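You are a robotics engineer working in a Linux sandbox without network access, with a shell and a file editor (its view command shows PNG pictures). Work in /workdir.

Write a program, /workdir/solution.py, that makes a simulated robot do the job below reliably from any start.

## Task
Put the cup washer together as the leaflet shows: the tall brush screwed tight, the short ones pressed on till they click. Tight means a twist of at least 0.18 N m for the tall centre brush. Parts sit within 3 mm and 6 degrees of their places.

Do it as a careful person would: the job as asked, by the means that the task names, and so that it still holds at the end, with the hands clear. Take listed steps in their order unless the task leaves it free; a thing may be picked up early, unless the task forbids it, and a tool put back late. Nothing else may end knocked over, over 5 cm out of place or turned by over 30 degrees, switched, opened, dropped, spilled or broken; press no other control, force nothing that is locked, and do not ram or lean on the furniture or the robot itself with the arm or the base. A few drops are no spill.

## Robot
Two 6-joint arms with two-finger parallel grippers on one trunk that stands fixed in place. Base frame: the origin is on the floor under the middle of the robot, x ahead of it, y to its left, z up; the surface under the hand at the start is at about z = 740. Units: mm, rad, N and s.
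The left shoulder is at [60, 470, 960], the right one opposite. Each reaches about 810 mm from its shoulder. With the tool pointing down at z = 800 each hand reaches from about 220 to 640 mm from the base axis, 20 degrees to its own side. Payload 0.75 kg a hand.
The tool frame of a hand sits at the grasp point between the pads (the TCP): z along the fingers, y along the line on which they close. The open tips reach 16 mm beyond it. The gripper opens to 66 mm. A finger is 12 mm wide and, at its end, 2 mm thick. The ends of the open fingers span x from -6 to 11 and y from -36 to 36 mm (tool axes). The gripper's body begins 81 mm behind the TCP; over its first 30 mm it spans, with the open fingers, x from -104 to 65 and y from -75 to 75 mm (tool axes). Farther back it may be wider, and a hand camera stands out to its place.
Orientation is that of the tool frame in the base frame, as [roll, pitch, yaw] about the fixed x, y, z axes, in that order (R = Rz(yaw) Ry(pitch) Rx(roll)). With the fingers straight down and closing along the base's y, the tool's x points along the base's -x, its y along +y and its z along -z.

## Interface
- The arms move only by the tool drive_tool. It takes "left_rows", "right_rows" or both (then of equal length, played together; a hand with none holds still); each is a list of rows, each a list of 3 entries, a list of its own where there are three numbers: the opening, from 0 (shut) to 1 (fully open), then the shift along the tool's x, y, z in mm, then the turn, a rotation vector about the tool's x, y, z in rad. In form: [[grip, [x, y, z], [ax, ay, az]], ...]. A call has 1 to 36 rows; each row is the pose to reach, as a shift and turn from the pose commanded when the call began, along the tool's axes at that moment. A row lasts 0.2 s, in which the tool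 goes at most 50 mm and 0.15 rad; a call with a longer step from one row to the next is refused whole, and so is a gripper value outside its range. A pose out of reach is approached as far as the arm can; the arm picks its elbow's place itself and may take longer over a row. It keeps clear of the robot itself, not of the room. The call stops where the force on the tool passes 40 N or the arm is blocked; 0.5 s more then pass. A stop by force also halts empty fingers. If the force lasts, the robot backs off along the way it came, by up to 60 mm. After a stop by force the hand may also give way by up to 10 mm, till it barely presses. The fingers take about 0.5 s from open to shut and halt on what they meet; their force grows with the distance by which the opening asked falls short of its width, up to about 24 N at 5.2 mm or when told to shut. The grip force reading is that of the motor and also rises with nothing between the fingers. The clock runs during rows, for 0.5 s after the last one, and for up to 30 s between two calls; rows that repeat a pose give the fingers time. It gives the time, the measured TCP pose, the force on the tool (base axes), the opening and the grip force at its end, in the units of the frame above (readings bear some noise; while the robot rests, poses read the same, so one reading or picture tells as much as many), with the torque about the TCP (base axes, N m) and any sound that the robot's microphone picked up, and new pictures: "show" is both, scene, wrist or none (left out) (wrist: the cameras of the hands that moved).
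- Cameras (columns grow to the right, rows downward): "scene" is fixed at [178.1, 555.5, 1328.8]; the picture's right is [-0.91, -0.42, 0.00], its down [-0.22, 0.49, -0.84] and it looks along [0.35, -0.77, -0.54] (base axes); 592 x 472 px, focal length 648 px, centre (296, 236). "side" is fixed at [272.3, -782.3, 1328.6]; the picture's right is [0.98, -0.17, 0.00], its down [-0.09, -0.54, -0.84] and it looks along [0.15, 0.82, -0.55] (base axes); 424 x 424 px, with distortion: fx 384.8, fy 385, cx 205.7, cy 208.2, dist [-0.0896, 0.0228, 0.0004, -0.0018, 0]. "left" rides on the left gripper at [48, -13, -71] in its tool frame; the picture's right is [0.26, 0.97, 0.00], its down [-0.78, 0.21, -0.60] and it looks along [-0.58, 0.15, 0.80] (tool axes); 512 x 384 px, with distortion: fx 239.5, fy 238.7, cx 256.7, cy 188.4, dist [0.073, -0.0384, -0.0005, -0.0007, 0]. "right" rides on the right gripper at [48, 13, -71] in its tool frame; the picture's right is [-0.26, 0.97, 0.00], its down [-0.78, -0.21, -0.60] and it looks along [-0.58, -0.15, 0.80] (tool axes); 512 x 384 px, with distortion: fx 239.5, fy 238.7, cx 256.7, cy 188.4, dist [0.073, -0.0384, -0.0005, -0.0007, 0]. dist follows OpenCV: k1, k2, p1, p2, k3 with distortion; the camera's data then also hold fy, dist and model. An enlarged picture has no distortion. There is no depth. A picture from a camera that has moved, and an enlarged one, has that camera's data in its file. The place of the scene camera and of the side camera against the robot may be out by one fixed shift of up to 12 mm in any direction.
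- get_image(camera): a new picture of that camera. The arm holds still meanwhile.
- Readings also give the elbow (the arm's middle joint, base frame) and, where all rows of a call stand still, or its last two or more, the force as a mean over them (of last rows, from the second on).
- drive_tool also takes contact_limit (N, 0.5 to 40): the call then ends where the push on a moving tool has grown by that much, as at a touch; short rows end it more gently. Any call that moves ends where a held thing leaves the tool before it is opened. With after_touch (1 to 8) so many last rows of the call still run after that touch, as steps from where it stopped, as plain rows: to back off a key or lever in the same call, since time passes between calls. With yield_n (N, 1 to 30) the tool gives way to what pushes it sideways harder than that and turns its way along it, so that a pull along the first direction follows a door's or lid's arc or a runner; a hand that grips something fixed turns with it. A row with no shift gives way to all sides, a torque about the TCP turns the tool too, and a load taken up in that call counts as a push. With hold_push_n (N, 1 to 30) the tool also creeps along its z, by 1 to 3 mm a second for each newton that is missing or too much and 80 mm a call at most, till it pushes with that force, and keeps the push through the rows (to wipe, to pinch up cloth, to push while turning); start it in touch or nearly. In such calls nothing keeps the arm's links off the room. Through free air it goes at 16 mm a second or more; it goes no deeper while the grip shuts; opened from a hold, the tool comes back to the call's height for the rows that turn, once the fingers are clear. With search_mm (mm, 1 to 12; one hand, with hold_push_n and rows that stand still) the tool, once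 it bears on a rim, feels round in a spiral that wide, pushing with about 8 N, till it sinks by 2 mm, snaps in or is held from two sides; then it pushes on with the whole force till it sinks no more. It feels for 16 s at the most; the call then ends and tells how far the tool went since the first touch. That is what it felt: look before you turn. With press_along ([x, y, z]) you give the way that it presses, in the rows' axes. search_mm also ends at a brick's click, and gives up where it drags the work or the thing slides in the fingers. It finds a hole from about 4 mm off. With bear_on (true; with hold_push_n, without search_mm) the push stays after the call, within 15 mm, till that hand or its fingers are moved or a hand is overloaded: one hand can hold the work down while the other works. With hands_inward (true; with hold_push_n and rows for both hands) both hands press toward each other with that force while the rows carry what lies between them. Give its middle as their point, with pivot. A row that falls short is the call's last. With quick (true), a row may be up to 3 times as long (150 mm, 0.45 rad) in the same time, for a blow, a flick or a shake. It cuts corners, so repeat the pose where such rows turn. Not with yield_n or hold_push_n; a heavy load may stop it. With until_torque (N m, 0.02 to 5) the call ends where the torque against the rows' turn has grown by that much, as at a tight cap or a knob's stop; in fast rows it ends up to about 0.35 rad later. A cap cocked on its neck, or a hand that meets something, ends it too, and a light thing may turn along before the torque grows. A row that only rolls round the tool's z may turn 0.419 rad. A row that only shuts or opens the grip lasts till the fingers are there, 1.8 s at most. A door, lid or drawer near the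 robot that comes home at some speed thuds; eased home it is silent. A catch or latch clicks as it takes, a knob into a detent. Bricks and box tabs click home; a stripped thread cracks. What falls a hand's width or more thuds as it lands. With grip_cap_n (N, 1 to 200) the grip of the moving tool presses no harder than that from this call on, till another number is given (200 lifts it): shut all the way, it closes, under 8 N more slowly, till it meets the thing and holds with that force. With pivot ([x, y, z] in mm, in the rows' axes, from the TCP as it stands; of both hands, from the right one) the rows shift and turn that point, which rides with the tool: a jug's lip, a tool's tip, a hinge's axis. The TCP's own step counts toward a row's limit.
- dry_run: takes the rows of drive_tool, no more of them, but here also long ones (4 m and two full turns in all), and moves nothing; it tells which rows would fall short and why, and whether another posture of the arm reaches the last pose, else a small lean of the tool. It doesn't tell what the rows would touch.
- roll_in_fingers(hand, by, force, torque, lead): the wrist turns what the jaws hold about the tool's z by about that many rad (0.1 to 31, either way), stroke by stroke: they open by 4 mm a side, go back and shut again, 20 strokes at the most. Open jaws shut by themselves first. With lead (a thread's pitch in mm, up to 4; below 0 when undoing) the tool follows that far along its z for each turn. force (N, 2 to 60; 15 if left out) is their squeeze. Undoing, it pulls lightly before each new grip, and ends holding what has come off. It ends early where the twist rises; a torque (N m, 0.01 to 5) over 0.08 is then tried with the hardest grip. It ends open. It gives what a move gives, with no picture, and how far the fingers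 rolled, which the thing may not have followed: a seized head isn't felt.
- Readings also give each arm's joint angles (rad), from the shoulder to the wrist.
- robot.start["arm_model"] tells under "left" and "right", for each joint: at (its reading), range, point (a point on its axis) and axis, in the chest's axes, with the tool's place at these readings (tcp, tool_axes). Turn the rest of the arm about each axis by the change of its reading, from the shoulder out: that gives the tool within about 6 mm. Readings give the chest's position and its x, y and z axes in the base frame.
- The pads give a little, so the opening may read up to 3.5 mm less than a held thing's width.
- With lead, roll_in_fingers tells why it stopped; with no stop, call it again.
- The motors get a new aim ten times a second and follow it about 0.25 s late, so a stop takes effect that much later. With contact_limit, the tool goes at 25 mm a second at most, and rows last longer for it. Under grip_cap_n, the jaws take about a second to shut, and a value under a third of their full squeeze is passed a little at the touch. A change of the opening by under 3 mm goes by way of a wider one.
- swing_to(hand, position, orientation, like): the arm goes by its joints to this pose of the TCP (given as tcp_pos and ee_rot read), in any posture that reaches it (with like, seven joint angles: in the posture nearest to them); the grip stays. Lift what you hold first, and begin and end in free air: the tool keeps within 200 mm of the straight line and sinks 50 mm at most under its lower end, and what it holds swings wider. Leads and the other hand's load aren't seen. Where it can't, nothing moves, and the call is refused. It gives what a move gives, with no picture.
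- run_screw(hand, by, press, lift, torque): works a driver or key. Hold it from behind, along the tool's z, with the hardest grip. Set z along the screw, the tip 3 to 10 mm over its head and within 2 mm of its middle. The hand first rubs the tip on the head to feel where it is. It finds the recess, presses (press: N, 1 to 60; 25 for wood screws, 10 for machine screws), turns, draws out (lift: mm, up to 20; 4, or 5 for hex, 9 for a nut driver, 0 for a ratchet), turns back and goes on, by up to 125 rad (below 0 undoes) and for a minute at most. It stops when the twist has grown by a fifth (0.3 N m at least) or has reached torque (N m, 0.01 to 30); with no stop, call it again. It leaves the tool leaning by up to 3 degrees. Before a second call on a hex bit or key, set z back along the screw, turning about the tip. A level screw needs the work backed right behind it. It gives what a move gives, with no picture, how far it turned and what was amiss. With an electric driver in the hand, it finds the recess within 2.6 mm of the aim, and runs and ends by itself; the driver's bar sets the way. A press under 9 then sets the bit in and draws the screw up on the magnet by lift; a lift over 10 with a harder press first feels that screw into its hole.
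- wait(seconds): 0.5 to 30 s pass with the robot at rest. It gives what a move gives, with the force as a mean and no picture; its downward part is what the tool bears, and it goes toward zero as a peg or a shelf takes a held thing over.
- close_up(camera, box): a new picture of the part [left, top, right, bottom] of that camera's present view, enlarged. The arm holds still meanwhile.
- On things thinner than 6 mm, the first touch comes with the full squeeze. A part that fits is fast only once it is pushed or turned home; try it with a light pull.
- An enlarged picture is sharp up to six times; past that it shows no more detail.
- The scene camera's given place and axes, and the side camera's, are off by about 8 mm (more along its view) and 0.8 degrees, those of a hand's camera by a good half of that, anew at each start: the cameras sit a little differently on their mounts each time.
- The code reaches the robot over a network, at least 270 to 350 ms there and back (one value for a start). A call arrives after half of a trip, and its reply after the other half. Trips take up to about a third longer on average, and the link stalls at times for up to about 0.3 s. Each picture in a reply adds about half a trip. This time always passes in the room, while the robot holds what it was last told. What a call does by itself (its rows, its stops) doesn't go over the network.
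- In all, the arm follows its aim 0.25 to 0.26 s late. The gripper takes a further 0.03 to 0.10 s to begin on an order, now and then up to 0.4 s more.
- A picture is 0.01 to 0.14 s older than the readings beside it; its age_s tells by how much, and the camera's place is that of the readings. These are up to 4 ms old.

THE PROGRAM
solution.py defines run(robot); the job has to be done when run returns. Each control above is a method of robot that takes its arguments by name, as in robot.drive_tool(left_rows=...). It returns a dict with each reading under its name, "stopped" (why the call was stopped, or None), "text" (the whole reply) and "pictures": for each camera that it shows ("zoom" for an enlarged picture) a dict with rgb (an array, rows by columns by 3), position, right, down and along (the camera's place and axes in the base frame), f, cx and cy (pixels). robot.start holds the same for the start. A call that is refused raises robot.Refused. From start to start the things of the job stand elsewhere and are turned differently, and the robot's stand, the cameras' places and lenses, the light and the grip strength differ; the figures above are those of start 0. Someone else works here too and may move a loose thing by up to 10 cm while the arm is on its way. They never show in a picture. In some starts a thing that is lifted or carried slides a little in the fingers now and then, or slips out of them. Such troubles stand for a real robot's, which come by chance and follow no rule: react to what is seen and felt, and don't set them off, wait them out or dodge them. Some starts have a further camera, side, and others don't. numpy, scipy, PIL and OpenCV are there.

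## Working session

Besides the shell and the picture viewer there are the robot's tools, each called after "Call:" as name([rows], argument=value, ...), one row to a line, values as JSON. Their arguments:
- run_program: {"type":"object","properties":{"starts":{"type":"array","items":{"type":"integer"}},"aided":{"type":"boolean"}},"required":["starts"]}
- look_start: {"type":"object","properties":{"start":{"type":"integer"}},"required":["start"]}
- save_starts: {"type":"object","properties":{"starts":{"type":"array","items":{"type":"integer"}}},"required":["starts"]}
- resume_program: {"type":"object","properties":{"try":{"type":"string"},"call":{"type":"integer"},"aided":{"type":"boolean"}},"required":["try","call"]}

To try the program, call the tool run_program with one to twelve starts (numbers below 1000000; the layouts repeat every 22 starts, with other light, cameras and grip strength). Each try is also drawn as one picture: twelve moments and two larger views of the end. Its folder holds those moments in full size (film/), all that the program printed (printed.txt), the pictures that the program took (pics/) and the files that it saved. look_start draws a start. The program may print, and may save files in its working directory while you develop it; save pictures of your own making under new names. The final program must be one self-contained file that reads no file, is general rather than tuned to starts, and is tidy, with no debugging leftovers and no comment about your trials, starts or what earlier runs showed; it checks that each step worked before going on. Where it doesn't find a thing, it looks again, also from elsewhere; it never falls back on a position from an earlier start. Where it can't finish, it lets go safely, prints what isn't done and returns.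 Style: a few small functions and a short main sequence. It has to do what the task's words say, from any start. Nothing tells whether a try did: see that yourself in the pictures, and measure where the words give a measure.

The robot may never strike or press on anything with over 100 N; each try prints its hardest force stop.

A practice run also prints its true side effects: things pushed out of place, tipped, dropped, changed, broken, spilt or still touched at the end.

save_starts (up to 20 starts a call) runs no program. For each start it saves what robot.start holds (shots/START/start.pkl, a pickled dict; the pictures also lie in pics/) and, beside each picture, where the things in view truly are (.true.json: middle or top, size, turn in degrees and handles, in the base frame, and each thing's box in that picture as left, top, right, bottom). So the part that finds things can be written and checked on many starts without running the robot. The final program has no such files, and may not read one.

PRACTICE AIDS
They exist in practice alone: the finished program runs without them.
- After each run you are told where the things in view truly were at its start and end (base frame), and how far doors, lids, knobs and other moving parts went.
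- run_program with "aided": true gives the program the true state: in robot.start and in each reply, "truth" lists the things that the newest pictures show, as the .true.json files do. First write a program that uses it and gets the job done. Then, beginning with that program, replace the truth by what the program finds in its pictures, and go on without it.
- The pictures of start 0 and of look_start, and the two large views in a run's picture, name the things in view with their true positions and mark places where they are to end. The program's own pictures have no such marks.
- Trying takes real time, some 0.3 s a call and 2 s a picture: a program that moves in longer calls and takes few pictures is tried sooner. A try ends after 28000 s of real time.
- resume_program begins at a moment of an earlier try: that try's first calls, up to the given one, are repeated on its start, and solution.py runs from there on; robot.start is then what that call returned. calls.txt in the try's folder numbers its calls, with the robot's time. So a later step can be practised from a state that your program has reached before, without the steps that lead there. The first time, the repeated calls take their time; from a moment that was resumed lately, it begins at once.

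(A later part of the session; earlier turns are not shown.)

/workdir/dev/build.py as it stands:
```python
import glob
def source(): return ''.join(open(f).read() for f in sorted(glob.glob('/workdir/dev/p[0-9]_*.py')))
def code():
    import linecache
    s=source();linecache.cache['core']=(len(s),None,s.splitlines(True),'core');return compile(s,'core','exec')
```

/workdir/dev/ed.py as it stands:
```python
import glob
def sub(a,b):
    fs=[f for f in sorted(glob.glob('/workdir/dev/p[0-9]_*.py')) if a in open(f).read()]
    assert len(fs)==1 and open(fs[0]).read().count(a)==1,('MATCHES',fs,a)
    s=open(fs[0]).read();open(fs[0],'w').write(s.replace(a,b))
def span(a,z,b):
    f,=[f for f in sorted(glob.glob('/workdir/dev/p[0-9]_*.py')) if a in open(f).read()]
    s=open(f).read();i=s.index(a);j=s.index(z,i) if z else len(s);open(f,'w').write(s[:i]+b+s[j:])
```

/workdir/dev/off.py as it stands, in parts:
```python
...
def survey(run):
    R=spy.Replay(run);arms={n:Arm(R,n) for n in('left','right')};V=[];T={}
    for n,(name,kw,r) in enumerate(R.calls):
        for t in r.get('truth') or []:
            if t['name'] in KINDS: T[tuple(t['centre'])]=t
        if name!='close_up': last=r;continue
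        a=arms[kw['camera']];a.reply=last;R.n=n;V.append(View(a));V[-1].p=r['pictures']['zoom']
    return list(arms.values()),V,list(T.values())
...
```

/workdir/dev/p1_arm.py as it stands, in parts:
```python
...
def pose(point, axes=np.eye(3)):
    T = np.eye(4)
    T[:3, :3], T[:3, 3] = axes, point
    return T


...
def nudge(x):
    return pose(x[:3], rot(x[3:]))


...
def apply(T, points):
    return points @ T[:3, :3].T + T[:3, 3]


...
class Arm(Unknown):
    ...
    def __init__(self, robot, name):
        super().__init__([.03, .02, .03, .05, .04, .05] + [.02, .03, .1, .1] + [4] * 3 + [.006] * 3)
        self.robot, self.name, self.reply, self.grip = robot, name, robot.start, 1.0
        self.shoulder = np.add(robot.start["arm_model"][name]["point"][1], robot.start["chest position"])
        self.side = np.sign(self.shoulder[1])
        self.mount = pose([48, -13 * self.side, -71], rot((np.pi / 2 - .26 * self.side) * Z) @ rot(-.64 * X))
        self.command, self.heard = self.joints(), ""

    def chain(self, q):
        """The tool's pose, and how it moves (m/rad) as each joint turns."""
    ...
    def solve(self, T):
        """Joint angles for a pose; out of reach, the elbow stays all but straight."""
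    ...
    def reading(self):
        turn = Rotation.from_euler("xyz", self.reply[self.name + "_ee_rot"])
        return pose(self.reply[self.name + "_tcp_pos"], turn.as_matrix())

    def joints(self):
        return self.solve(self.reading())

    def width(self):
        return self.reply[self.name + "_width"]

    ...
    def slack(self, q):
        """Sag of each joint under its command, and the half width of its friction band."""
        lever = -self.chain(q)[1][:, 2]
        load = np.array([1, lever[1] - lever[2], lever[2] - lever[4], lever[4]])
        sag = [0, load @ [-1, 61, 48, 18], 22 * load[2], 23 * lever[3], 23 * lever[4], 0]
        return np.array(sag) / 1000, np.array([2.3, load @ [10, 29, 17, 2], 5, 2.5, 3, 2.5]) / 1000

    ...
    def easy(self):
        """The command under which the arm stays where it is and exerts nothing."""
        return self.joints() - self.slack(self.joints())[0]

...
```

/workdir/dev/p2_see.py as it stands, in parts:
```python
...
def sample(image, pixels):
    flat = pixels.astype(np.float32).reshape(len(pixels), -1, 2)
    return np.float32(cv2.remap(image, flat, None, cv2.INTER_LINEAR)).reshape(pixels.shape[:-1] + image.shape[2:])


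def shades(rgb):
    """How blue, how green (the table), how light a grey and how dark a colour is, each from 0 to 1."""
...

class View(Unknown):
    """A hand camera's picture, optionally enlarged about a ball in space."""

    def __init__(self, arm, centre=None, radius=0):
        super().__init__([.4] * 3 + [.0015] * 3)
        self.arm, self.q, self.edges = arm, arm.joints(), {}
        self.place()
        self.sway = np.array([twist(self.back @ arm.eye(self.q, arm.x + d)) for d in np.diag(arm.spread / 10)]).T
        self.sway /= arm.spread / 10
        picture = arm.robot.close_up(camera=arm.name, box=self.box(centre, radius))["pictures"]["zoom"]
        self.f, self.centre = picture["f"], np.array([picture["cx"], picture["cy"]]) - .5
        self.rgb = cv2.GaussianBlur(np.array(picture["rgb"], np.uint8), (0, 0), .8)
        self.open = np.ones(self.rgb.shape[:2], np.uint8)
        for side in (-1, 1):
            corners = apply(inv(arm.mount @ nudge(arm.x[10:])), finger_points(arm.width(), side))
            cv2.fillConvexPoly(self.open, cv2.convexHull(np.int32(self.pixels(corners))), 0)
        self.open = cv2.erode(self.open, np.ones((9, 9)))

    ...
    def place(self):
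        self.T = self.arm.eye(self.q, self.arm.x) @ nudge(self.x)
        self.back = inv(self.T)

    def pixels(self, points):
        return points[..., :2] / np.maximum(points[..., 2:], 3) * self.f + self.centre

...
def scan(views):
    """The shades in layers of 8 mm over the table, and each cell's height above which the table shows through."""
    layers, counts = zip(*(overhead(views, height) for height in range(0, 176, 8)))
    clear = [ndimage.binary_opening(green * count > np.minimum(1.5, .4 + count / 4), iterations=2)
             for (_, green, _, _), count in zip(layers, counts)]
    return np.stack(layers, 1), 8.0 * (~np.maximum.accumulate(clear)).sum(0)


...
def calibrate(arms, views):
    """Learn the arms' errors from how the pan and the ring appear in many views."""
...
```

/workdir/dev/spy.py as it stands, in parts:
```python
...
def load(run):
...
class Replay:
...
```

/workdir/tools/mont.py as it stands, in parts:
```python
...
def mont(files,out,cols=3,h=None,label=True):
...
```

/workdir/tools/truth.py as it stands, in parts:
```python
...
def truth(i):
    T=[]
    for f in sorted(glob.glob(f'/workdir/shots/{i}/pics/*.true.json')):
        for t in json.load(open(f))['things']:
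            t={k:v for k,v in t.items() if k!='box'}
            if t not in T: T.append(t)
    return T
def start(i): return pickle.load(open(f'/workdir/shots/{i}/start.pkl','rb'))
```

```bash
cd /workdir && export OMP_NUM_THREADS=1 OPENBLAS_NUM_THREADS=1 && cat > tmp/a.py <<'E'
exec(open('dev/off.py').read())
for run in ['017_start5','017_start7','017_start2','017_start11']:
    R=spy.Replay('runs/'+run);arms={n:Arm(R,n) for n in('left','right')}
    cmd={n:a.chain(a.joints())[0] for n,a in arms.items()}
    stops=[n for n,(name,kw,r) in enumerate(R.calls,1) if isinstance(r,dict) and (r['stopped'] or 'out of reach' in r['text'])]
    print(run,stops)
    for n,(name,kw,r) in enumerate(R.calls,1):
        if name=='swing_to': h=kw['hand'];cmd[h]=pose(kw['position'],Rotation.from_euler('xyz',kw['orientation']).as_matrix())
        elif name=='drive_tool':
            h='left' if 'left_rows' in kw else 'right';row=kw[h+'_rows'][-1];cmd[h]=cmd[h]@nudge(np.r_[row[1],row[2]])
        else: continue
        a=arms[h];a.reply=r
        if any(-4<=n-s<=5 for s in stops): print(n,r['t'],h,len(kw.get(h+'_rows',[])),'%.2f'%row[0],'w',a.width(),a.reading()[:3,3],'cmd',cmd[h][:3,3],'q-cmd',(a.joints()-a.solve(cmd[h]))*1000,r['stopped'])
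        if r['stopped']: cmd[h]=a.reading()
E
python tmp/a.py
```

```text
017_start5 [104]
100 285.6 right 4 0.39 w 26.2 [354.7  34.3 760.7] cmd [359.65  41.82 782.17] q-cmd [ 1.48 32.97  6.86 -1.83  4.34  1.05] None
101 287.3 right 4 0.39 w 26.2 [356.6  36.1 763.2] cmd [360.03  42.1  782.46] q-cmd [-0.8  32.9  -0.68  2.23  4.71 -2.14] None
102 288.9 right 2 0.00 w 5.6 [357.   35.8 762.9] cmd [360.03  42.1  782.46] q-cmd [-0.46 30.84  4.57 -1.45 -0.36 -2.74] None
103 292.3 right 12 0.00 w 0.0 [356.4  34.3 797. ] cmd [360.06  40.92 823.01] q-cmd [-0.32 40.91  6.36  0.09 -1.03  0.78] None
104 293.4 right 1 0.00 w 0.0 [355.9  33.5 795.5] cmd [359.62  39.81 817.04] q-cmd [ 0.38 31.84  9.4  -0.94  0.01 -1.34] stopped in row 1 (right hand): the held thing left the tool; the commanded pose is now the measured one
105 294.9 right 2 0.18 w 11.9 [356.   33.5 795.6] cmd [355.9  33.5 795.5] q-cmd [-0.15  0.19 -0.72 -0.01  0.54  0.85] None
106 298.0 right 11 0.18 w 11.9 [358.8  37.7 859.4] cmd [358.51  37.64 860.6 ] q-cmd [-0.29  4.7  -5.14 -0.24  2.35 -0.55] None
107 300.1 right 6 0.18 w 11.9 [356.   31.8 968.7] cmd [355.32  31.66 977.37] q-cmd [-0.84 13.69  2.44 -0.14 -3.26 -0.84] None
108 304.0 right 15 0.18 w 11.9 [ 428.1 -188.2 1012.7] cmd [ 428.05 -190.38 1021.27] q-cmd [-1.64 19.58 -1.58 12.82  0.51 -4.8 ] None
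109 307.6 right 14 0.18 w 11.9 [ 413.9 -375.3 1040.2] cmd [ 412.9  -374.86 1046.73] q-cmd [-17.82   9.2   10.87  30.68 -12.75 -21.71] None
017_start7 [102]
98 274.3 right 7 0.39 w 25.8 [313.5 -78.1 761.8] cmd [317.47 -72.28 774.51] q-cmd [ 0.45 24.95  4.25 -0.68  3.12 -2.58] None
99 276.2 right 5 0.39 w 25.8 [313.7 -77.6 757.2] cmd [317.55 -72.04 770.33] q-cmd [-0.01 25.86  4.16  1.02  0.41 -1.47] None
100 277.8 right 4 0.39 w 25.8 [313.8 -77.6 757.4] cmd [317.47 -72.13 770.44] q-cmd [-0.06 25.48  4.5   0.53 -0.73  1.48] None
101 279.2 right 2 0.00 w 5.2 [314.  -77.9 757.6] cmd [317.47 -72.13 770.44] q-cmd [ 0.07 25.29  4.03 -1.96  1.06  2.15] None
102 282.3 right 12 0.00 w 0.0 [313.6 -77.3 796.7] cmd [317.04 -72.76 810.29] q-cmd [ 0.97 23.37 10.39 -0.35 -8.87  2.06] stopped in row 12 (right hand): the held thing left the tool; the commanded pose is now the measured one
103 283.9 right 4 0.00 w 0.0 [313.8 -77.  797.6] cmd [317.04 -72.76 810.29] q-cmd [ 0.52 23.79  6.02  0.81 -2.93 -0.97] None
104 285.0 right 1 0.00 w 0.0 [313.7 -76.5 798. ] cmd [316.97 -72.15 810.53] q-cmd [ 0.17 24.7   3.67  1.54  1.26 -0.67] None
105 287.3 right 2 0.18 w 12.3 [314.5 -76.6 798.3] cmd [316.97 -72.15 810.53] q-cmd [-0.55 23.68  4.31 -0.7  -0.89  1.85] None
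106 290.3 right 11 0.18 w 12.3 [314.5 -73.9 848.9] cmd [316.63 -72.56 856.1 ] q-cmd [ 0.69 12.13  5.56  4.08 -4.32 -2.26] None
107 292.7 right 8 0.18 w 12.3 [313.9 -72.4 959.3] cmd [315.34 -71.67 967.12] q-cmd [ 0.74 11.22  8.52  2.32 -3.4   1.  ] None
017_start2 [183]
179 457.8 right 7 0.36 w 24.5 [ 395.4 -221.9  766.4] cmd [ 400.6  -217.31  777.24] q-cmd [-1.03 23.09  5.39 -2.22  1.71  1.77] None
180 459.7 right 5 0.36 w 24.5 [ 396.  -220.6  763.6] cmd [ 400.83 -217.03  773.29] q-cmd [-1.2  20.52  5.13  2.62 -0.01 -1.55] None
181 461.3 right 4 0.36 w 24.5 [ 395.4 -222.   762. ] cmd [ 400.68 -217.4   772.72] q-cmd [-1.49 23.03  5.09 -0.7   2.24  0.58] None
182 462.8 right 2 0.00 w 2.2 [ 395.8 -222.3  762.2] cmd [ 400.68 -217.4   772.72] q-cmd [-0.75 22.63  4.76 -6.11  2.35  5.06] None
183 466.2 right 12 0.00 w 0.0 [ 395.6 -222.7  801.7] cmd [ 399.7  -218.48  812.27] q-cmd [-0.75 22.38  5.15 -4.89  1.65  2.08] stopped in row 12 (right hand): the held thing left the tool; the commanded pose is now the measured one
184 467.9 right 4 0.00 w 0.0 [ 395.2 -221.4  802. ] cmd [ 399.7  -218.48  812.27] q-cmd [-1.14 22.24  4.35  4.31  1.52 -0.96] None
185 469.6 right 4 0.00 w 0.0 [ 396.7 -219.4  824.3] cmd [ 399.08 -218.24  827.8 ] q-cmd [ 0.5   5.37  5.28  1.36 -0.51  0.62] None
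186 472.9 right 12 0.00 w 0.0 [ 415.  -125.7  831.1] cmd [ 413.54 -123.98  826.09] q-cmd [ -3.36 -10.8    1.23  -3.46   5.7   -2.46] None
187 476.2 right 12 0.00 w 0.0 [418.8 -27.7 831.3] cmd [419.51 -25.16 836.96] q-cmd [-1.29 10.79 -1.73 -1.94  7.46  0.73] None
017_start11 [151]
147 373.9 right 7 0.48 w 32.2 [548.7 -76.9 809.2] cmd [553.03 -73.71 829.01] q-cmd [-0.77 29.18  4.58 -0.14  1.26  3.06] None
148 375.7 right 5 0.48 w 32.2 [547.8 -76.6 799.5] cmd [552.95 -72.19 824.36] q-cmd [-0.83 35.96  6.51 -3.04 -0.73 -0.03] None
149 377.5 right 5 0.48 w 32.2 [549.1 -75.1 807.9] cmd [553.14 -71.73 826.37] q-cmd [ -0.31  19.39  19.59  -1.25 -11.03  -1.8 ] None
150 379.0 right 2 0.00 w 10.4 [550.3 -74.4 813.1] cmd [553.14 -71.73 826.37] q-cmd [-0.89 25.08 -9.31 -3.67 12.77  6.05] None
151 381.1 right 12 0.00 w 0.0 [550.1 -73.2 833. ] cmd [553.38 -71.81 875.51] q-cmd [  0.1   49.58  41.2   10.13 -52.11 -20.89] stopped in row 7 (right hand): the held thing left the tool; the commanded pose is now the measured one
152 385.1 right 16 0.00 w 0.0 [553.8 -72.2 873.3] cmd [553.38 -71.81 875.51] q-cmd [-0.54  4.77 -2.57 -1.21 -0.09 -0.56] None
153 386.1 right 1 0.00 w 0.0 [555.4 -71.7 876.4] cmd [556.89 -69.94 895.86] q-cmd [ 0.32 29.79  0.79 -5.12 -0.94 -0.29] None
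154 387.3 right 2 0.18 w 11.9 [555.2 -71.1 878.5] cmd [556.89 -69.94 895.86] q-cmd [ 0.1  31.77 -9.11 -1.84  7.33 -0.11] None
155 390.3 right 11 0.18 w 11.9 [555.2 -89.8 932.1] cmd [555.39 -88.14 941.26] q-cmd [-0.6   5.73 16.18 -4.6  -8.96  1.21] None
156 392.3 right 6 0.18 w 11.9 [555.2 -90.3 964.4] cmd [555.04 -89.4  981.37] q-cmd [ -0.14  16.54  20.03  -3.74 -10.28  -2.71] None
```

```bash
cd /workdir && export OMP_NUM_THREADS=1 OPENBLAS_NUM_THREADS=1 && cat > tmp/a2.py <<'E'
exec(open('dev/off.py').read())
import glob
np.set_printoptions(precision=1)
for run in sorted(glob.glob('runs/01[67]_*')):
    R=spy.Replay(run);arms={n:Arm(R,n) for n in('left','right')}
    cmd={n:a.chain(a.joints())[0] for n,a in arms.items()};D={n:[] for n in arms}
    for n,(name,kw,r) in enumerate(R.calls[:100],1):
        if name=='swing_to': h=kw['hand'];cmd[h]=pose(kw['position'],Rotation.from_euler('xyz',kw['orientation']).as_matrix())
        elif name=='drive_tool':
            h='left' if 'left_rows' in kw else 'right';row=kw[h+'_rows'][-1];cmd[h]=cmd[h]@nudge(np.r_[row[1],row[2]])
        else: continue
        a=arms[h];q0=a.joints();a.reply=r;q=a.joints()
        sag,fr=a.slack(q)
        if name=='drive_tool' and len(kw[h+'_rows'])>3: D[h].append(np.r_[(q-a.solve(cmd[h])-sag)*1000,np.sign(q-q0)*(abs(q-q0)>.02),n])
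    for h in D:
        d=np.array(D[h]);out=[]
        for j in range(6):
            u,v=d[d[:,6+j]>0,j],d[d[:,6+j]<0,j];out.append('%5.1f/%5.1f(%.1f)'%(np.median(u),np.median(v),np.r_[u-np.median(u),v-np.median(v)].std()))
        print(run[5:].ljust(12),h[0],*out)
    if run.endswith('start5'): print(d[:,[12,1,7,2,8,4,10]])
E
python tmp/a2.py
```

```text
016_start4   l  -1.2/  1.8(2.1)  -6.0/  3.8(9.2)  -5.3/  7.3(7.5)  -0.9/  2.3(2.5)  -4.9/  1.1(4.6)  -1.3/  2.0(3.6)
016_start4   r  -1.9/  1.0(2.5)  -5.2/  2.7(7.8)  -6.0/  7.0(4.5)  -0.4/  0.1(2.7)  -0.9/  1.9(3.6)  -1.8/  2.0(4.8)
017_start0   l  -0.8/  0.8(2.3)  -2.3/  0.6(9.7)  -2.7/  5.3(5.6)  -1.1/  1.5(2.2)  -2.9/ -0.6(3.7)  -2.1/  2.1(4.4)
017_start0   r  -1.4/  1.1(2.4)  -0.5/  1.4(8.9)  -2.7/  1.7(5.4)  -2.5/  1.5(2.9)  -1.9/  1.4(4.2)  -2.3/  2.4(4.7)
017_start1   l  -1.1/  1.4(2.6)  -6.5/  5.6(8.8)  -4.6/  9.8(8.1)   0.1/  1.8(2.1)  -3.5/  0.5(5.5)  -2.1/  1.8(4.6)
017_start1   r  -1.0/  0.9(2.0)  -5.9/  1.5(9.7)  -5.4/  5.0(9.4)  -2.8/  1.1(2.3)  -1.9/  2.9(6.2)  -2.8/  1.2(4.2)
017_start11  l  -0.8/  1.6(2.1)  -3.9/ -0.9(9.7)  -4.2/  3.3(6.2)  -1.6/  2.2(2.3)  -0.7/  1.2(4.5)   0.8/  3.7(2.8)
017_start11  r  -2.4/  0.4(1.7)  -0.4/  0.5(9.6)  -4.8/  1.9(5.8)  -0.7/  2.1(2.7)  -0.8/  2.4(3.9)  -5.6/  0.8(3.9)
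017_start2   l  -1.5/  0.8(2.8)  -3.8/  0.1(10.2)  -3.4/  6.8(5.6)  -1.5/  0.9(3.0)  -1.2/  0.0(3.7)  -2.7/  1.9(3.4)
017_start2   r  -2.2/  1.0(3.4)  -3.5/  2.0(9.4)  -4.3/  5.4(5.3)  -0.9/  0.7(3.7)  -0.8/  1.4(4.4)  -4.1/  3.9(4.9)
017_start3   l   0.2/  2.0(1.7)  -2.6/ -1.3(10.0)  -4.8/  5.1(5.2)  -1.9/  2.3(2.7)  -0.0/  0.8(4.0)   0.6/  2.5(4.8)
017_start3   r  -1.6/  1.6(2.5)  -4.5/  4.6(7.7)  -4.0/  3.7(3.2)  -3.1/  2.4(3.2)  -0.4/  1.0(2.7)  -3.9/  2.3(5.1)
017_start5   l  -1.7/ -0.1(2.4)  -6.5/  2.7(9.4)  -3.9/  7.4(6.8)   0.7/  2.8(2.8)  -4.0/  0.1(5.2)  -4.0/  0.3(4.6)
017_start5   r  -0.8/  2.5(1.9)  -4.6/  3.9(8.6)  -2.3/  0.7(10.3)  -2.2/  1.7(2.8)   0.3/ -1.3(7.2)  -2.9/  1.8(4.3)
[[ 47.   -1.   -0.   -1.6   0.   -1.4  -0. ]
 [ 49.   10.5  -1.  -10.6   1.    7.3  -1. ]
 [ 50.    4.5  -1.   -2.5   1.   -3.1  -1. ]
 [ 52.  -13.2   1.    4.   -1.   -4.3   1. ]
 [ 53.   -1.9   1.    0.1  -1.    1.    1. ]
 [ 55.  -20.2   1.    4.   -1.    0.3   1. ]
 [ 56.   -3.    1.   -2.7  -1.    5.7   1. ]
 [ 58.    1.4   1.  -22.9  -1.   15.8  -1. ]
 [ 60.   -0.2  -1.    2.    1.   -5.2   1. ]
 [ 62.    1.6  -1.   -1.6   1.   -1.3  -1. ]
 [ 64.   17.4  -1.  -12.2   1.    9.   -1. ]
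 [ 65.    4.7  -1.   -2.5   1.   -1.7  -1. ]
 [ 67.  -17.5   1.    8.2  -1.   -2.6   1. ]
 [ 68.  -13.6   1.    1.3  -1.    0.4   1. ]
 [ 69.   -0.9   1.    2.8  -1.   -5.1   0. ]
 [ 71.   -3.4   1.   -0.3  -1.    2.5   1. ]
 [ 73.   -5.    1.   -0.3  -1.    4.6  -1. ]
 [ 75.   17.6  -1.   -4.6   1.    2.1  -1. ]
 [ 76.   -1.7  -1.   -2.2   1.   -2.6  -1. ]
 [ 78.    2.    1.   -4.   -1.    2.9  -1. ]
 [ 80.   17.8  -1.  -14.8   1.   14.   -1. ]
 [ 81.    0.6  -1.   -0.7   1.   -4.2  -1. ]
 [ 83.  -21.    1.   10.3  -1.   -7.    1. ]
 [ 84.   -4.2   1.    7.   -1.   -2.5   1. ]
 [ 86.   -0.   -1.   -0.1   1.    0.3   1. ]
 [ 88.    3.4  -1.   -3.1   1.   -1.3  -1. ]
 [ 90.  -24.9   1.   17.9  -1.  -11.6   1. ]
 [ 91.  -18.3   1.   -2.6  -1.    5.9   1. ]
 [ 92.   -1.1   1.  -29.9  -1.   19.    1. ]
 [ 94.  -10.    1.   11.7   1.   -7.6  -1. ]
 [ 96.  -13.7   1.   21.4   1.   -8.5  -1. ]
 [ 98.   -4.2   1.   -2.3  -0.   -0.1  -0. ]
 [ 99.    5.3   1.   -4.7  -0.    6.7  -0. ]
 [100.    2.2   0.    0.5   0.    4.3  -0. ]]
017_start7   l  -1.3/  0.7(1.7)  -3.1/  0.7(9.3)  -3.3/  6.4(4.5)  -2.0/  0.5(2.6)  -4.5/ -0.3(3.9)  -1.5/  2.3(4.1)
017_start7   r  -1.9/  1.0(1.9)  -2.1/  1.5(8.8)  -4.4/  4.2(4.3)  -0.6/  0.4(2.2)  -1.8/  1.5(3.4)  -2.4/  0.5(3.7)
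017_start9   l  -2.0/  2.2(2.0)  -6.4/  1.8(8.9)  -3.1/  8.3(5.1)  -0.7/  0.7(3.4)  -1.3/  1.0(3.7)   0.3/  2.8(3.6)
017_start9   r  -0.9/  1.4(2.4)  -5.1/  3.2(8.5)  -3.1/  2.2(5.8)  -3.3/  0.3(2.7)  -1.6/  0.6(4.3)  -2.1/  3.6(3.5)
```

```bash
cd /workdir && export OMP_NUM_THREADS=1 OPENBLAS_NUM_THREADS=1 && grep -h "out of reach\|REFUSED" runs/01[5-7]*/out.txt | head; cat tmp/t2.py | head -20; cat > dev/off2.py <<'E'
exec(open('/workdir/dev/off.py').read())
import os
def views_of(run,lo,hi,arms=None):
    """Views of the calls lo..hi of a full run, and the truth."""
    R=spy.Replay(run);arms={a.name:a for a in arms or [Arm(R,n) for n in('left','right')]};V=[];T={};last={}
    for a in arms.values(): a.robot=R
    for n,(name,kw,r) in enumerate(R.calls[:hi]):
        if name!='close_up': last=r;continue
        if n<lo: continue
        for t in r.get('truth') or []: T[tuple(t['centre'])]=t
        a=arms[kw['camera']];a.reply=last;R.n=n;V.append(View(a));V[-1].n=n+1
    return list(arms.values()),V,list(T.values())
def first(run,hi=89):
    arms,V,T=views_of(run,0,hi);f='/workdir/tmp/cal_%s.pkl'%run.split('/')[-1]
    if not os.path.exists(f):
        calibrate(arms,V);pickle.dump(([a.x for a in arms],[v.x for v in V]),open(f,'wb'))
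    A,B=pickle.load(open(f,'rb'))
    for a,x in zip(arms,A): a.x=x
    for v,x in zip(V,B): v.x=x;v.place();v.edges={}
    return arms,V,T
def relief_im(relief):
    im=cv2.applyColorMap(np.uint8(relief*1.4),cv2.COLORMAP_JET);im[relief==0]=0
    return cv2.resize(im[::-1,::-1],None,fx=3,fy=3,interpolation=0)
def patch(v,p,r=50,n=200):
    c=apply(v.back,np.array(p,float));uv=v.pixels(c);h=r*v.f/c[2]
    if not sample(v.open,uv[None])[0]: return None
    return cv2.resize(cv2.getRectSubPix(v.rgb[...,::-1].copy(),(int(2*h),int(2*h)),tuple(uv)),(n,n),interpolation=cv2.INTER_CUBIC)
E
cat > tmp/a3.py <<'E'
exec(open('dev/off2.py').read())
arms,V,T=first('runs/017_start0')
t=[t for t in T if 'mustard' in t['name']][0];print(t)
vol,rel=scan(V);cv2.imwrite('tmp/r.png',relief_im(rel))
P=[]
for v in V:
    im=patch(v,t['centre'])
    if im is not None:
        b,g,_,_=shades(im[...,::-1]);P.append(np.hstack([im,np.uint8(np.dstack([b,g,0*g])*255)]));print(im[100,100,::-1],im[10,10,::-1])
mont(P[:9]+[cv2.resize(relief_im(rel),(400,300))],'tmp/m.png',3)
E
python tmp/a3.py
```

```text
exec(open('dev/off.py').read())
def calibrated(st):
    arms,V,T=survey(f'runs/015_start{st}');ax,vx,M=pickle.load(open(f'tmp/cal{st}.pkl','rb'))
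    for a,x in zip(arms,ax): a.x=x
    for v,x in zip(V,vx): v.x=x;v.place()
    return arms,V,T,[Part(*m) for m in M]
if __name__=='__main__':
  ims=[]
  for st in (7,9,11,18):
    arms,V,T,M=calibrated(st)
    for h in (0,20,60,136):
        s,c=overhead(V,h);im=np.uint8(255*np.dstack([s[0],s[1]*.5,s[3]]).clip(0,1))
        if h==0: im=np.uint8(255*np.dstack([sum(g*k for v in V for (b,g,_,_),k in [v.shades_at(GRID)])/3]*3).clip(0,1))
        ims.append(cv2.resize(im[::-1,::-1],None,fx=1.7,fy=1.7))
  mont(ims,'tmp/a.png',4)
{'name': 'mustard tub', 'centre': [535.0, -400.0, 760.0], 'size': [46.0, 46.0, 40.0], 'yaw': -90.0, 'tilt': 0, 'foot_top_z': [740.0, 780.0]}
[79 81 54] [ 94 125 118]
[68 72 47] [ 8 20 34]
[65 64 30] [123 158 153]
[83 82 49] [107 141 135]
[84 81 41] [110 145 136]
[84 77 28] [118 153 146]
[80 77 41] [100 133 124]
[58 52 16] [103 135 129]
[95 85 29] [120 160 150]
[225 199  98] [58 69 59]
[153 143 134] [134 163 146]
[69 58 16] [122 148 133]
```

View /workdir/tmp/m.png

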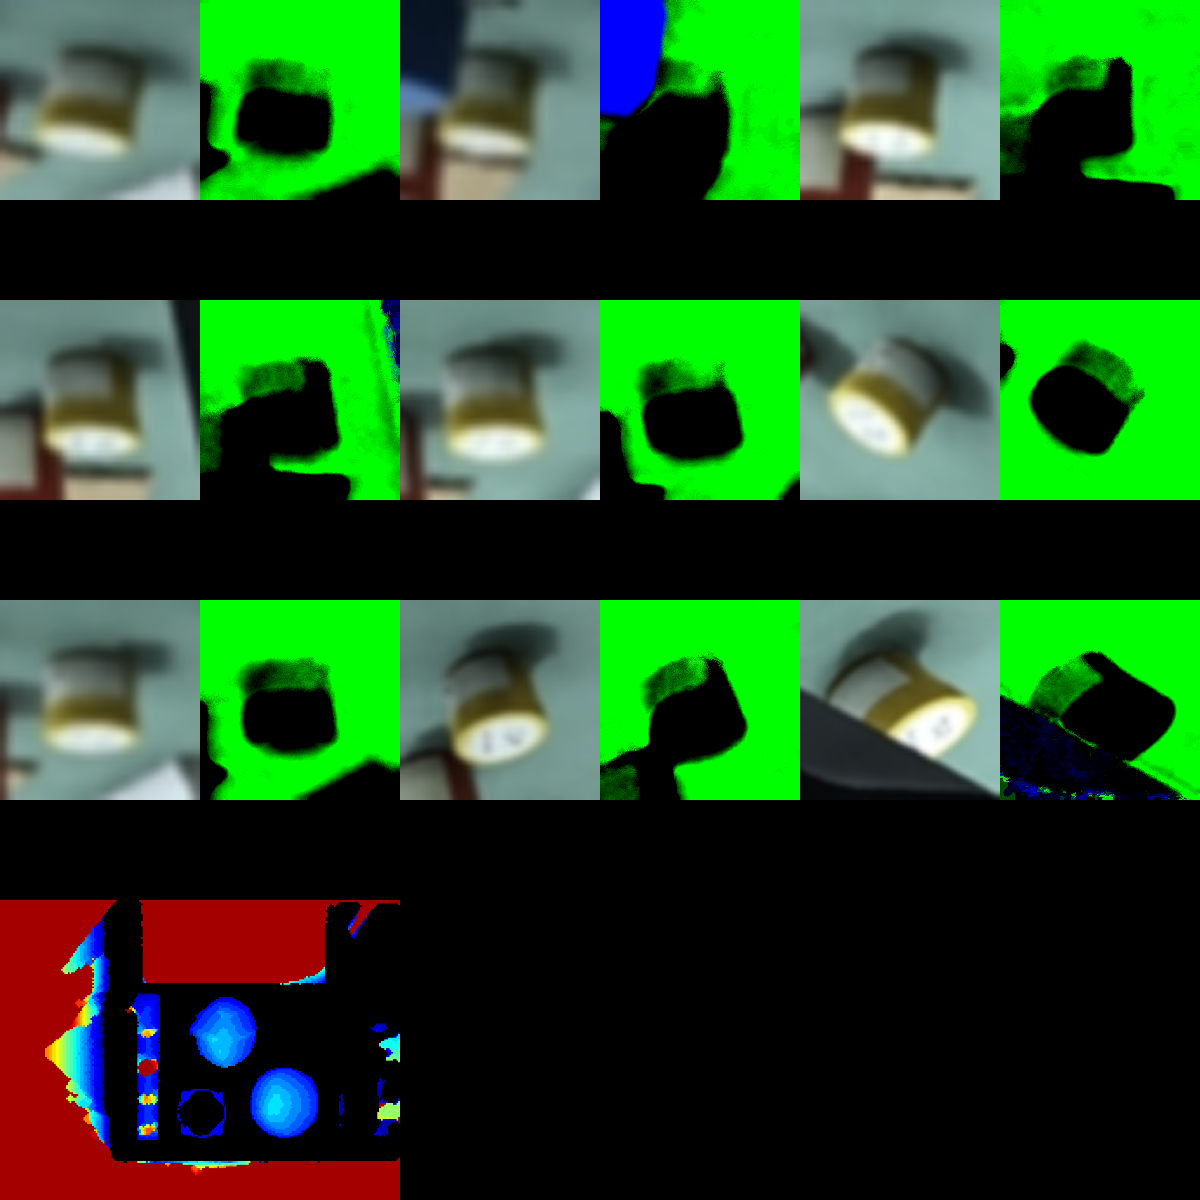

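```bash
cd /workdir && export OMP_NUM_THREADS=1 OPENBLAS_NUM_THREADS=1 && cat > tmp/a4.py <<'E'
exec(open('dev/off2.py').read())
np.set_printoptions(precision=3)
A=[]
for st in range(20):
    S=pickle.load(open(f'shots/{st}/start.pkl','rb'));o=[]
    for c in('left','right'):
        rgb=cv2.GaussianBlur(np.array(S['pictures'][c]['rgb'],np.uint8),(0,0),.8);g=shades(rgb)[1]>.9
        L=np.log(rgb[g]+4.);m=np.median(L-L.mean(1)[:,None],0);A.append(m);o+=[m,'%.2f'%g.mean(),np.median(rgb[g],0),'tinge %.3f'%(m[1]*1.5)]
    print(st,*o)
print(np.mean(A,0),np.std(A,0))
E
python tmp/a4.py
```

```text
0 [-0.165  0.106  0.06 ] 0.09 [ 98. 129. 125.] tinge 0.159 [-0.101  0.102 -0.002] 0.13 [ 96. 119. 106.] tinge 0.153
1 [-0.018  0.122 -0.104] 0.03 [ 87. 100.  79.] tinge 0.184 [-0.043  0.111 -0.068] 0.10 [ 96. 112.  93.] tinge 0.167
2 [-0.048  0.108 -0.06 ] 0.07 [105. 126. 104.] tinge 0.162 [-0.033  0.123 -0.089] 0.14 [ 94. 111.  89.] tinge 0.184
3 [nan nan nan] 0.00 [nan nan nan] tinge nan [-0.08   0.121 -0.037] 0.19 [104. 130. 109.] tinge 0.182
4 [-0.095  0.107 -0.01 ] 0.08 [64. 79. 70.] tinge 0.160 [-0.087  0.11  -0.022] 0.20 [ 94. 115. 101.] tinge 0.164
5 [-0.066  0.125 -0.057] 0.16 [121. 148. 122.] tinge 0.187 [-0.078  0.122 -0.04 ] 0.21 [111. 139. 116.] tinge 0.183
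6 [-0.019  0.124 -0.103] 0.02 [66. 76. 60.] tinge 0.186 [-0.034  0.118 -0.082] 0.07 [114. 134. 109.] tinge 0.177
7 [-0.033  0.121 -0.089] 0.09 [115. 135. 109.] tinge 0.182 [-0.012  0.131 -0.12 ] 0.04 [ 98. 115.  88.] tinge 0.197
8 [-0.093  0.123 -0.031] 0.13 [ 80.5 102.   86. ] tinge 0.185 [-0.097  0.134 -0.033] 0.27 [75. 97. 81.] tinge 0.201
9 [-0.07   0.115 -0.043] 0.12 [ 87. 107.  89.] tinge 0.172 [-0.066  0.107 -0.04 ] 0.14 [108. 130. 112.] tinge 0.161
10 [-0.073  0.111 -0.037] 0.11 [116. 141. 121.] tinge 0.167 [-0.064  0.106 -0.042] 0.17 [140. 167. 144.] tinge 0.159
11 [-0.052  0.105 -0.052] 0.04 [ 99. 117. 100.] tinge 0.158 [-0.069  0.103 -0.034] 0.12 [115. 138. 120.] tinge 0.155
12 [-0.047  0.118 -0.068] 0.11 [ 97. 115.  95.] tinge 0.177 [-0.112  0.14  -0.024] 0.26 [101. 133. 111.] tinge 0.211
13 [-0.064  0.115 -0.05 ] 0.14 [ 94. 114.  95.] tinge 0.173 [-0.035  0.123 -0.086] 0.15 [ 87. 103.  83.] tinge 0.184
14 [-0.04   0.118 -0.077] 0.07 [ 96. 113.  93.] tinge 0.177 [-0.043  0.12  -0.076] 0.17 [ 96. 115.  94.] tinge 0.181
15 [-0.041  0.109 -0.067] 0.06 [62.  73.  60.5] tinge 0.163 [-0.055  0.108 -0.051] 0.15 [ 88. 105.  89.] tinge 0.161
16 [-0.031  0.126 -0.093] 0.04 [75. 89. 71.] tinge 0.189 [-0.039  0.119 -0.078] 0.14 [130. 154. 126.] tinge 0.178
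17 [-0.016  0.135 -0.119] 0.07 [70. 82. 62.] tinge 0.203 [-0.014  0.131 -0.118] 0.02 [52. 63. 52.] tinge 0.196
18 [-0.046  0.12  -0.072] 0.06 [62. 75. 61.] tinge 0.181 [-0.044  0.126 -0.079] 0.20 [100. 120.  97.] tinge 0.188
19 [-0.108  0.106  0.003] 0.07 [67. 84. 75.] tinge 0.159 [-0.109  0.104  0.005] 0.15 [112. 140. 126.] tinge 0.156
[nan nan nan] [nan nan nan]
numpy/_core/fromnumeric.py:3860: RuntimeWarning: Mean of empty slice.
  return _methods._mean(a, axis=axis, dtype=dtype,
numpy/_core/_methods.py:136: RuntimeWarning: invalid value encountered in divide
  ret = um.true_divide(
```

```bash
cd /workdir && export OMP_NUM_THREADS=1 OPENBLAS_NUM_THREADS=1 && cat > tmp/a4.py <<'E'
exec(open('dev/off2.py').read())
import glob
np.set_printoptions(precision=3)
def cast_of(rgb):
    L=np.log(cv2.blur(np.float32(rgb),(7,7)).reshape(-1,3)+4);c=L-L.mean(1)[:,None];k=(c[:,1]>.05)&(L[:,1]>4.2)&(L.max(1)<5.45)
    return np.median(c[k],0),round(k.mean(),2)
A=[]
for st in range(20):
    S=pickle.load(open(f'shots/{st}/start.pkl','rb'));o=[]
    for c in('left','right'):
        m,k=cast_of(S['pictures'][c]['rgb']);A.append(m);o+=[m,k]
    print(st,*o)
    for run in glob.glob(f'runs/01[5-7]_start{st}')[:1]:
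        fs=sorted(glob.glob(run+'/pics/*_zoom.png'),key=lambda n:int(n.split('/')[-1].split('_')[0]))[:32]
        M=np.array([cast_of(cv2.imread(f)[...,::-1])[0] for f in fs]);print('    ',np.median(M[:14],0),M[:14].std(0),np.median(M[17:],0),M[17:].std(0))
print(np.mean(A,0),np.std(A,0))
mont([cv2.imread(f'shots/{st}/pics/000_{c}.png') for st in (3,0,6,12) for c in('left','right')],'tmp/m.png',4)
E
python tmp/a4.py
```

```text
0 [-0.163  0.097  0.064] 0.09 [-0.093  0.091  0.002] 0.21
     [-0.158  0.096  0.058] [0.011 0.014 0.003] [-0.095  0.101 -0.004] [0.004 0.007 0.005]
1 [-0.009  0.101 -0.094] 0.11 [-0.029  0.095 -0.063] 0.23
     [-0.001  0.095 -0.094] [0.007 0.012 0.004] [-0.03   0.103 -0.074] [0.002 0.005 0.006]
2 [-0.046  0.1   -0.055] 0.07 [-0.025  0.105 -0.084] 0.26
     [-0.041  0.095 -0.058] [0.009 0.015 0.005] [-0.028  0.123 -0.092] [0.004 0.006 0.005]
3 [nan nan nan] 0.0 [-0.073  0.101 -0.034] 0.29
     [-0.064  0.093 -0.032] [0.009 0.013 0.003] [-0.083  0.125 -0.042] [0.005 0.008 0.006]
4 [-0.09   0.088 -0.001] 0.09 [-0.081  0.101 -0.017] 0.26
     [-0.084  0.083 -0.003] [0.009 0.012 0.003] [-0.083  0.109 -0.023] [0.004 0.006 0.006]
5 [-0.065  0.118 -0.056] 0.18 [-0.072  0.105 -0.036] 0.33
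     [-0.059  0.102 -0.05 ] [0.009 0.012 0.005] [-0.074  0.115 -0.042] [0.003 0.007 0.005]
6 [-0.011  0.086 -0.074] 0.14 [-0.018  0.086 -0.069] 0.27
7 [-0.028  0.11  -0.084] 0.13 [ 0.016  0.1   -0.115] 0.27
     [-0.022  0.105 -0.087] [0.007 0.014 0.007] [ 0.012  0.121 -0.127] [0.006 0.008 0.008]
8 [-0.093  0.114 -0.025] 0.11 [-0.092  0.119 -0.031] 0.31
9 [-0.068  0.105 -0.038] 0.1 [-0.055  0.09  -0.035] 0.23
     [-0.062  0.098 -0.038] [0.01  0.012 0.003] [-0.057  0.103 -0.043] [0.005 0.007 0.005]
10 [-0.071  0.098 -0.031] 0.14 [-0.059  0.094 -0.035] 0.26
11 [-0.046  0.081 -0.041] 0.08 [-0.061  0.087 -0.025] 0.23
     [-0.042  0.086 -0.044] [0.007 0.009 0.003] [-0.065  0.1   -0.035] [0.004 0.008 0.005]
12 [-0.047  0.111 -0.066] 0.1 [-0.109  0.112 -0.025] 0.36
13 [-0.065  0.113 -0.048] 0.13 [-0.024  0.099 -0.082] 0.3
     [-0.047  0.092 -0.051] [0.009 0.014 0.004] [-0.033  0.12  -0.081] [0.004 0.008 0.005]
14 [-0.034  0.095 -0.064] 0.12 [-0.03   0.099 -0.07 ] 0.33
15 [-0.036  0.086 -0.051] 0.11 [-0.05   0.097 -0.045] 0.22
     [-0.029  0.085 -0.059] [0.008 0.012 0.003] [-0.054  0.109 -0.051] [0.004 0.007 0.005]
16 [-0.025  0.095 -0.071] 0.07 [-0.031  0.096 -0.067] 0.31
17 [-0.012  0.113 -0.105] 0.11 [ 0.023  0.105 -0.13 ] 0.28
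18 [-0.041  0.103 -0.065] 0.06 [-0.033  0.104 -0.075] 0.35
19 [-0.105  0.092  0.012] 0.09 [-0.102  0.095  0.009] 0.23
[nan nan nan] [nan nan nan]
numpy/_core/fromnumeric.py:3860: RuntimeWarning: Mean of empty slice.
  return _methods._mean(a, axis=axis, dtype=dtype,
numpy/_core/_methods.py:136: RuntimeWarning: invalid value encountered in divide
  ret = um.true_divide(
```

```bash
cd /workdir && export OMP_NUM_THREADS=1 OPENBLAS_NUM_THREADS=1
cat > tmp/e.py <<'E'
exec(open('dev/ed.py').read())
sub('''class View(Unknown):''','''def balanced(rgb, casts):
    """The picture without its camera's colour cast, of which the green table gives one more sample."""
    logs = np.log(rgb[(rgb.min(2) > 55) & (rgb.max(2) < 230)][::7] + 4.0)
    hues = logs - logs.mean(1, keepdims=True)
    if (hues[:, 1] > .05).sum() > 1000:
        casts.append(np.median(hues[hues[:, 1] > .05], 0) - [-.055, .11, -.055])
    return np.uint8(np.clip(rgb / np.exp(np.median(casts or [0], 0)), 0, 255).round())


class View(Unknown):''')
sub('''self.rgb = cv2.GaussianBlur(np.array(picture["rgb"], np.uint8), (0, 0), .8)''','''self.rgb = balanced(cv2.GaussianBlur(np.float32(picture["rgb"]), (0, 0), .8), arm.casts)''')
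sub('''self.command, self.heard = self.joints(), ""''','''self.command, self.heard, self.casts = self.joints(), "", []''')
E
python tmp/e.py
cat > tmp/a5.py <<'E'
exec(open('dev/off2.py').read())
for run in sys.argv[1:]:
    t0=time.time();arms,V,T=first('runs/'+run);print(run,len(V),round(time.time()-t0))
E
rm tmp/cal_017*; (python tmp/a5.py 017_start{0,1,2,3,5} 015_start13 &  python tmp/a5.py 017_start{7,9,11} 016_start4 015_start15; wait)
```

```text
017_start7 32 14
017_start9 32 15
017_start11 32 14
016_start4 31 14
015_start15 32 14
017_start0 32 14
017_start1 32 15
017_start2 32 14
017_start3 32 15
017_start5 32 14
015_start13 32 14
```

```bash
cd /workdir && export OMP_NUM_THREADS=1 OPENBLAS_NUM_THREADS=1 && cat > tmp/a6.py <<'E'
exec(open('dev/off2.py').read())
ims=[]
for run in ['017_start0','017_start7','017_start11']:
    arms,V,T=first('runs/'+run)
    for v in (V[4],V[13],V[17],V[22]):
        r,g,b=np.moveaxis(np.log(v.rgb+4.),-1,0);t=np.minimum(g-(r+b)/2,g-r)
        ims+=[cv2.resize(v.rgb[...,::-1],(384,288)),cv2.resize(cv2.applyColorMap(np.uint8((t*1000).clip(0,255)),cv2.COLORMAP_TURBO),(384,288))]
mont(ims,'tmp/m.png',4)
E
python tmp/a6.py
```

```text
(no output)
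```

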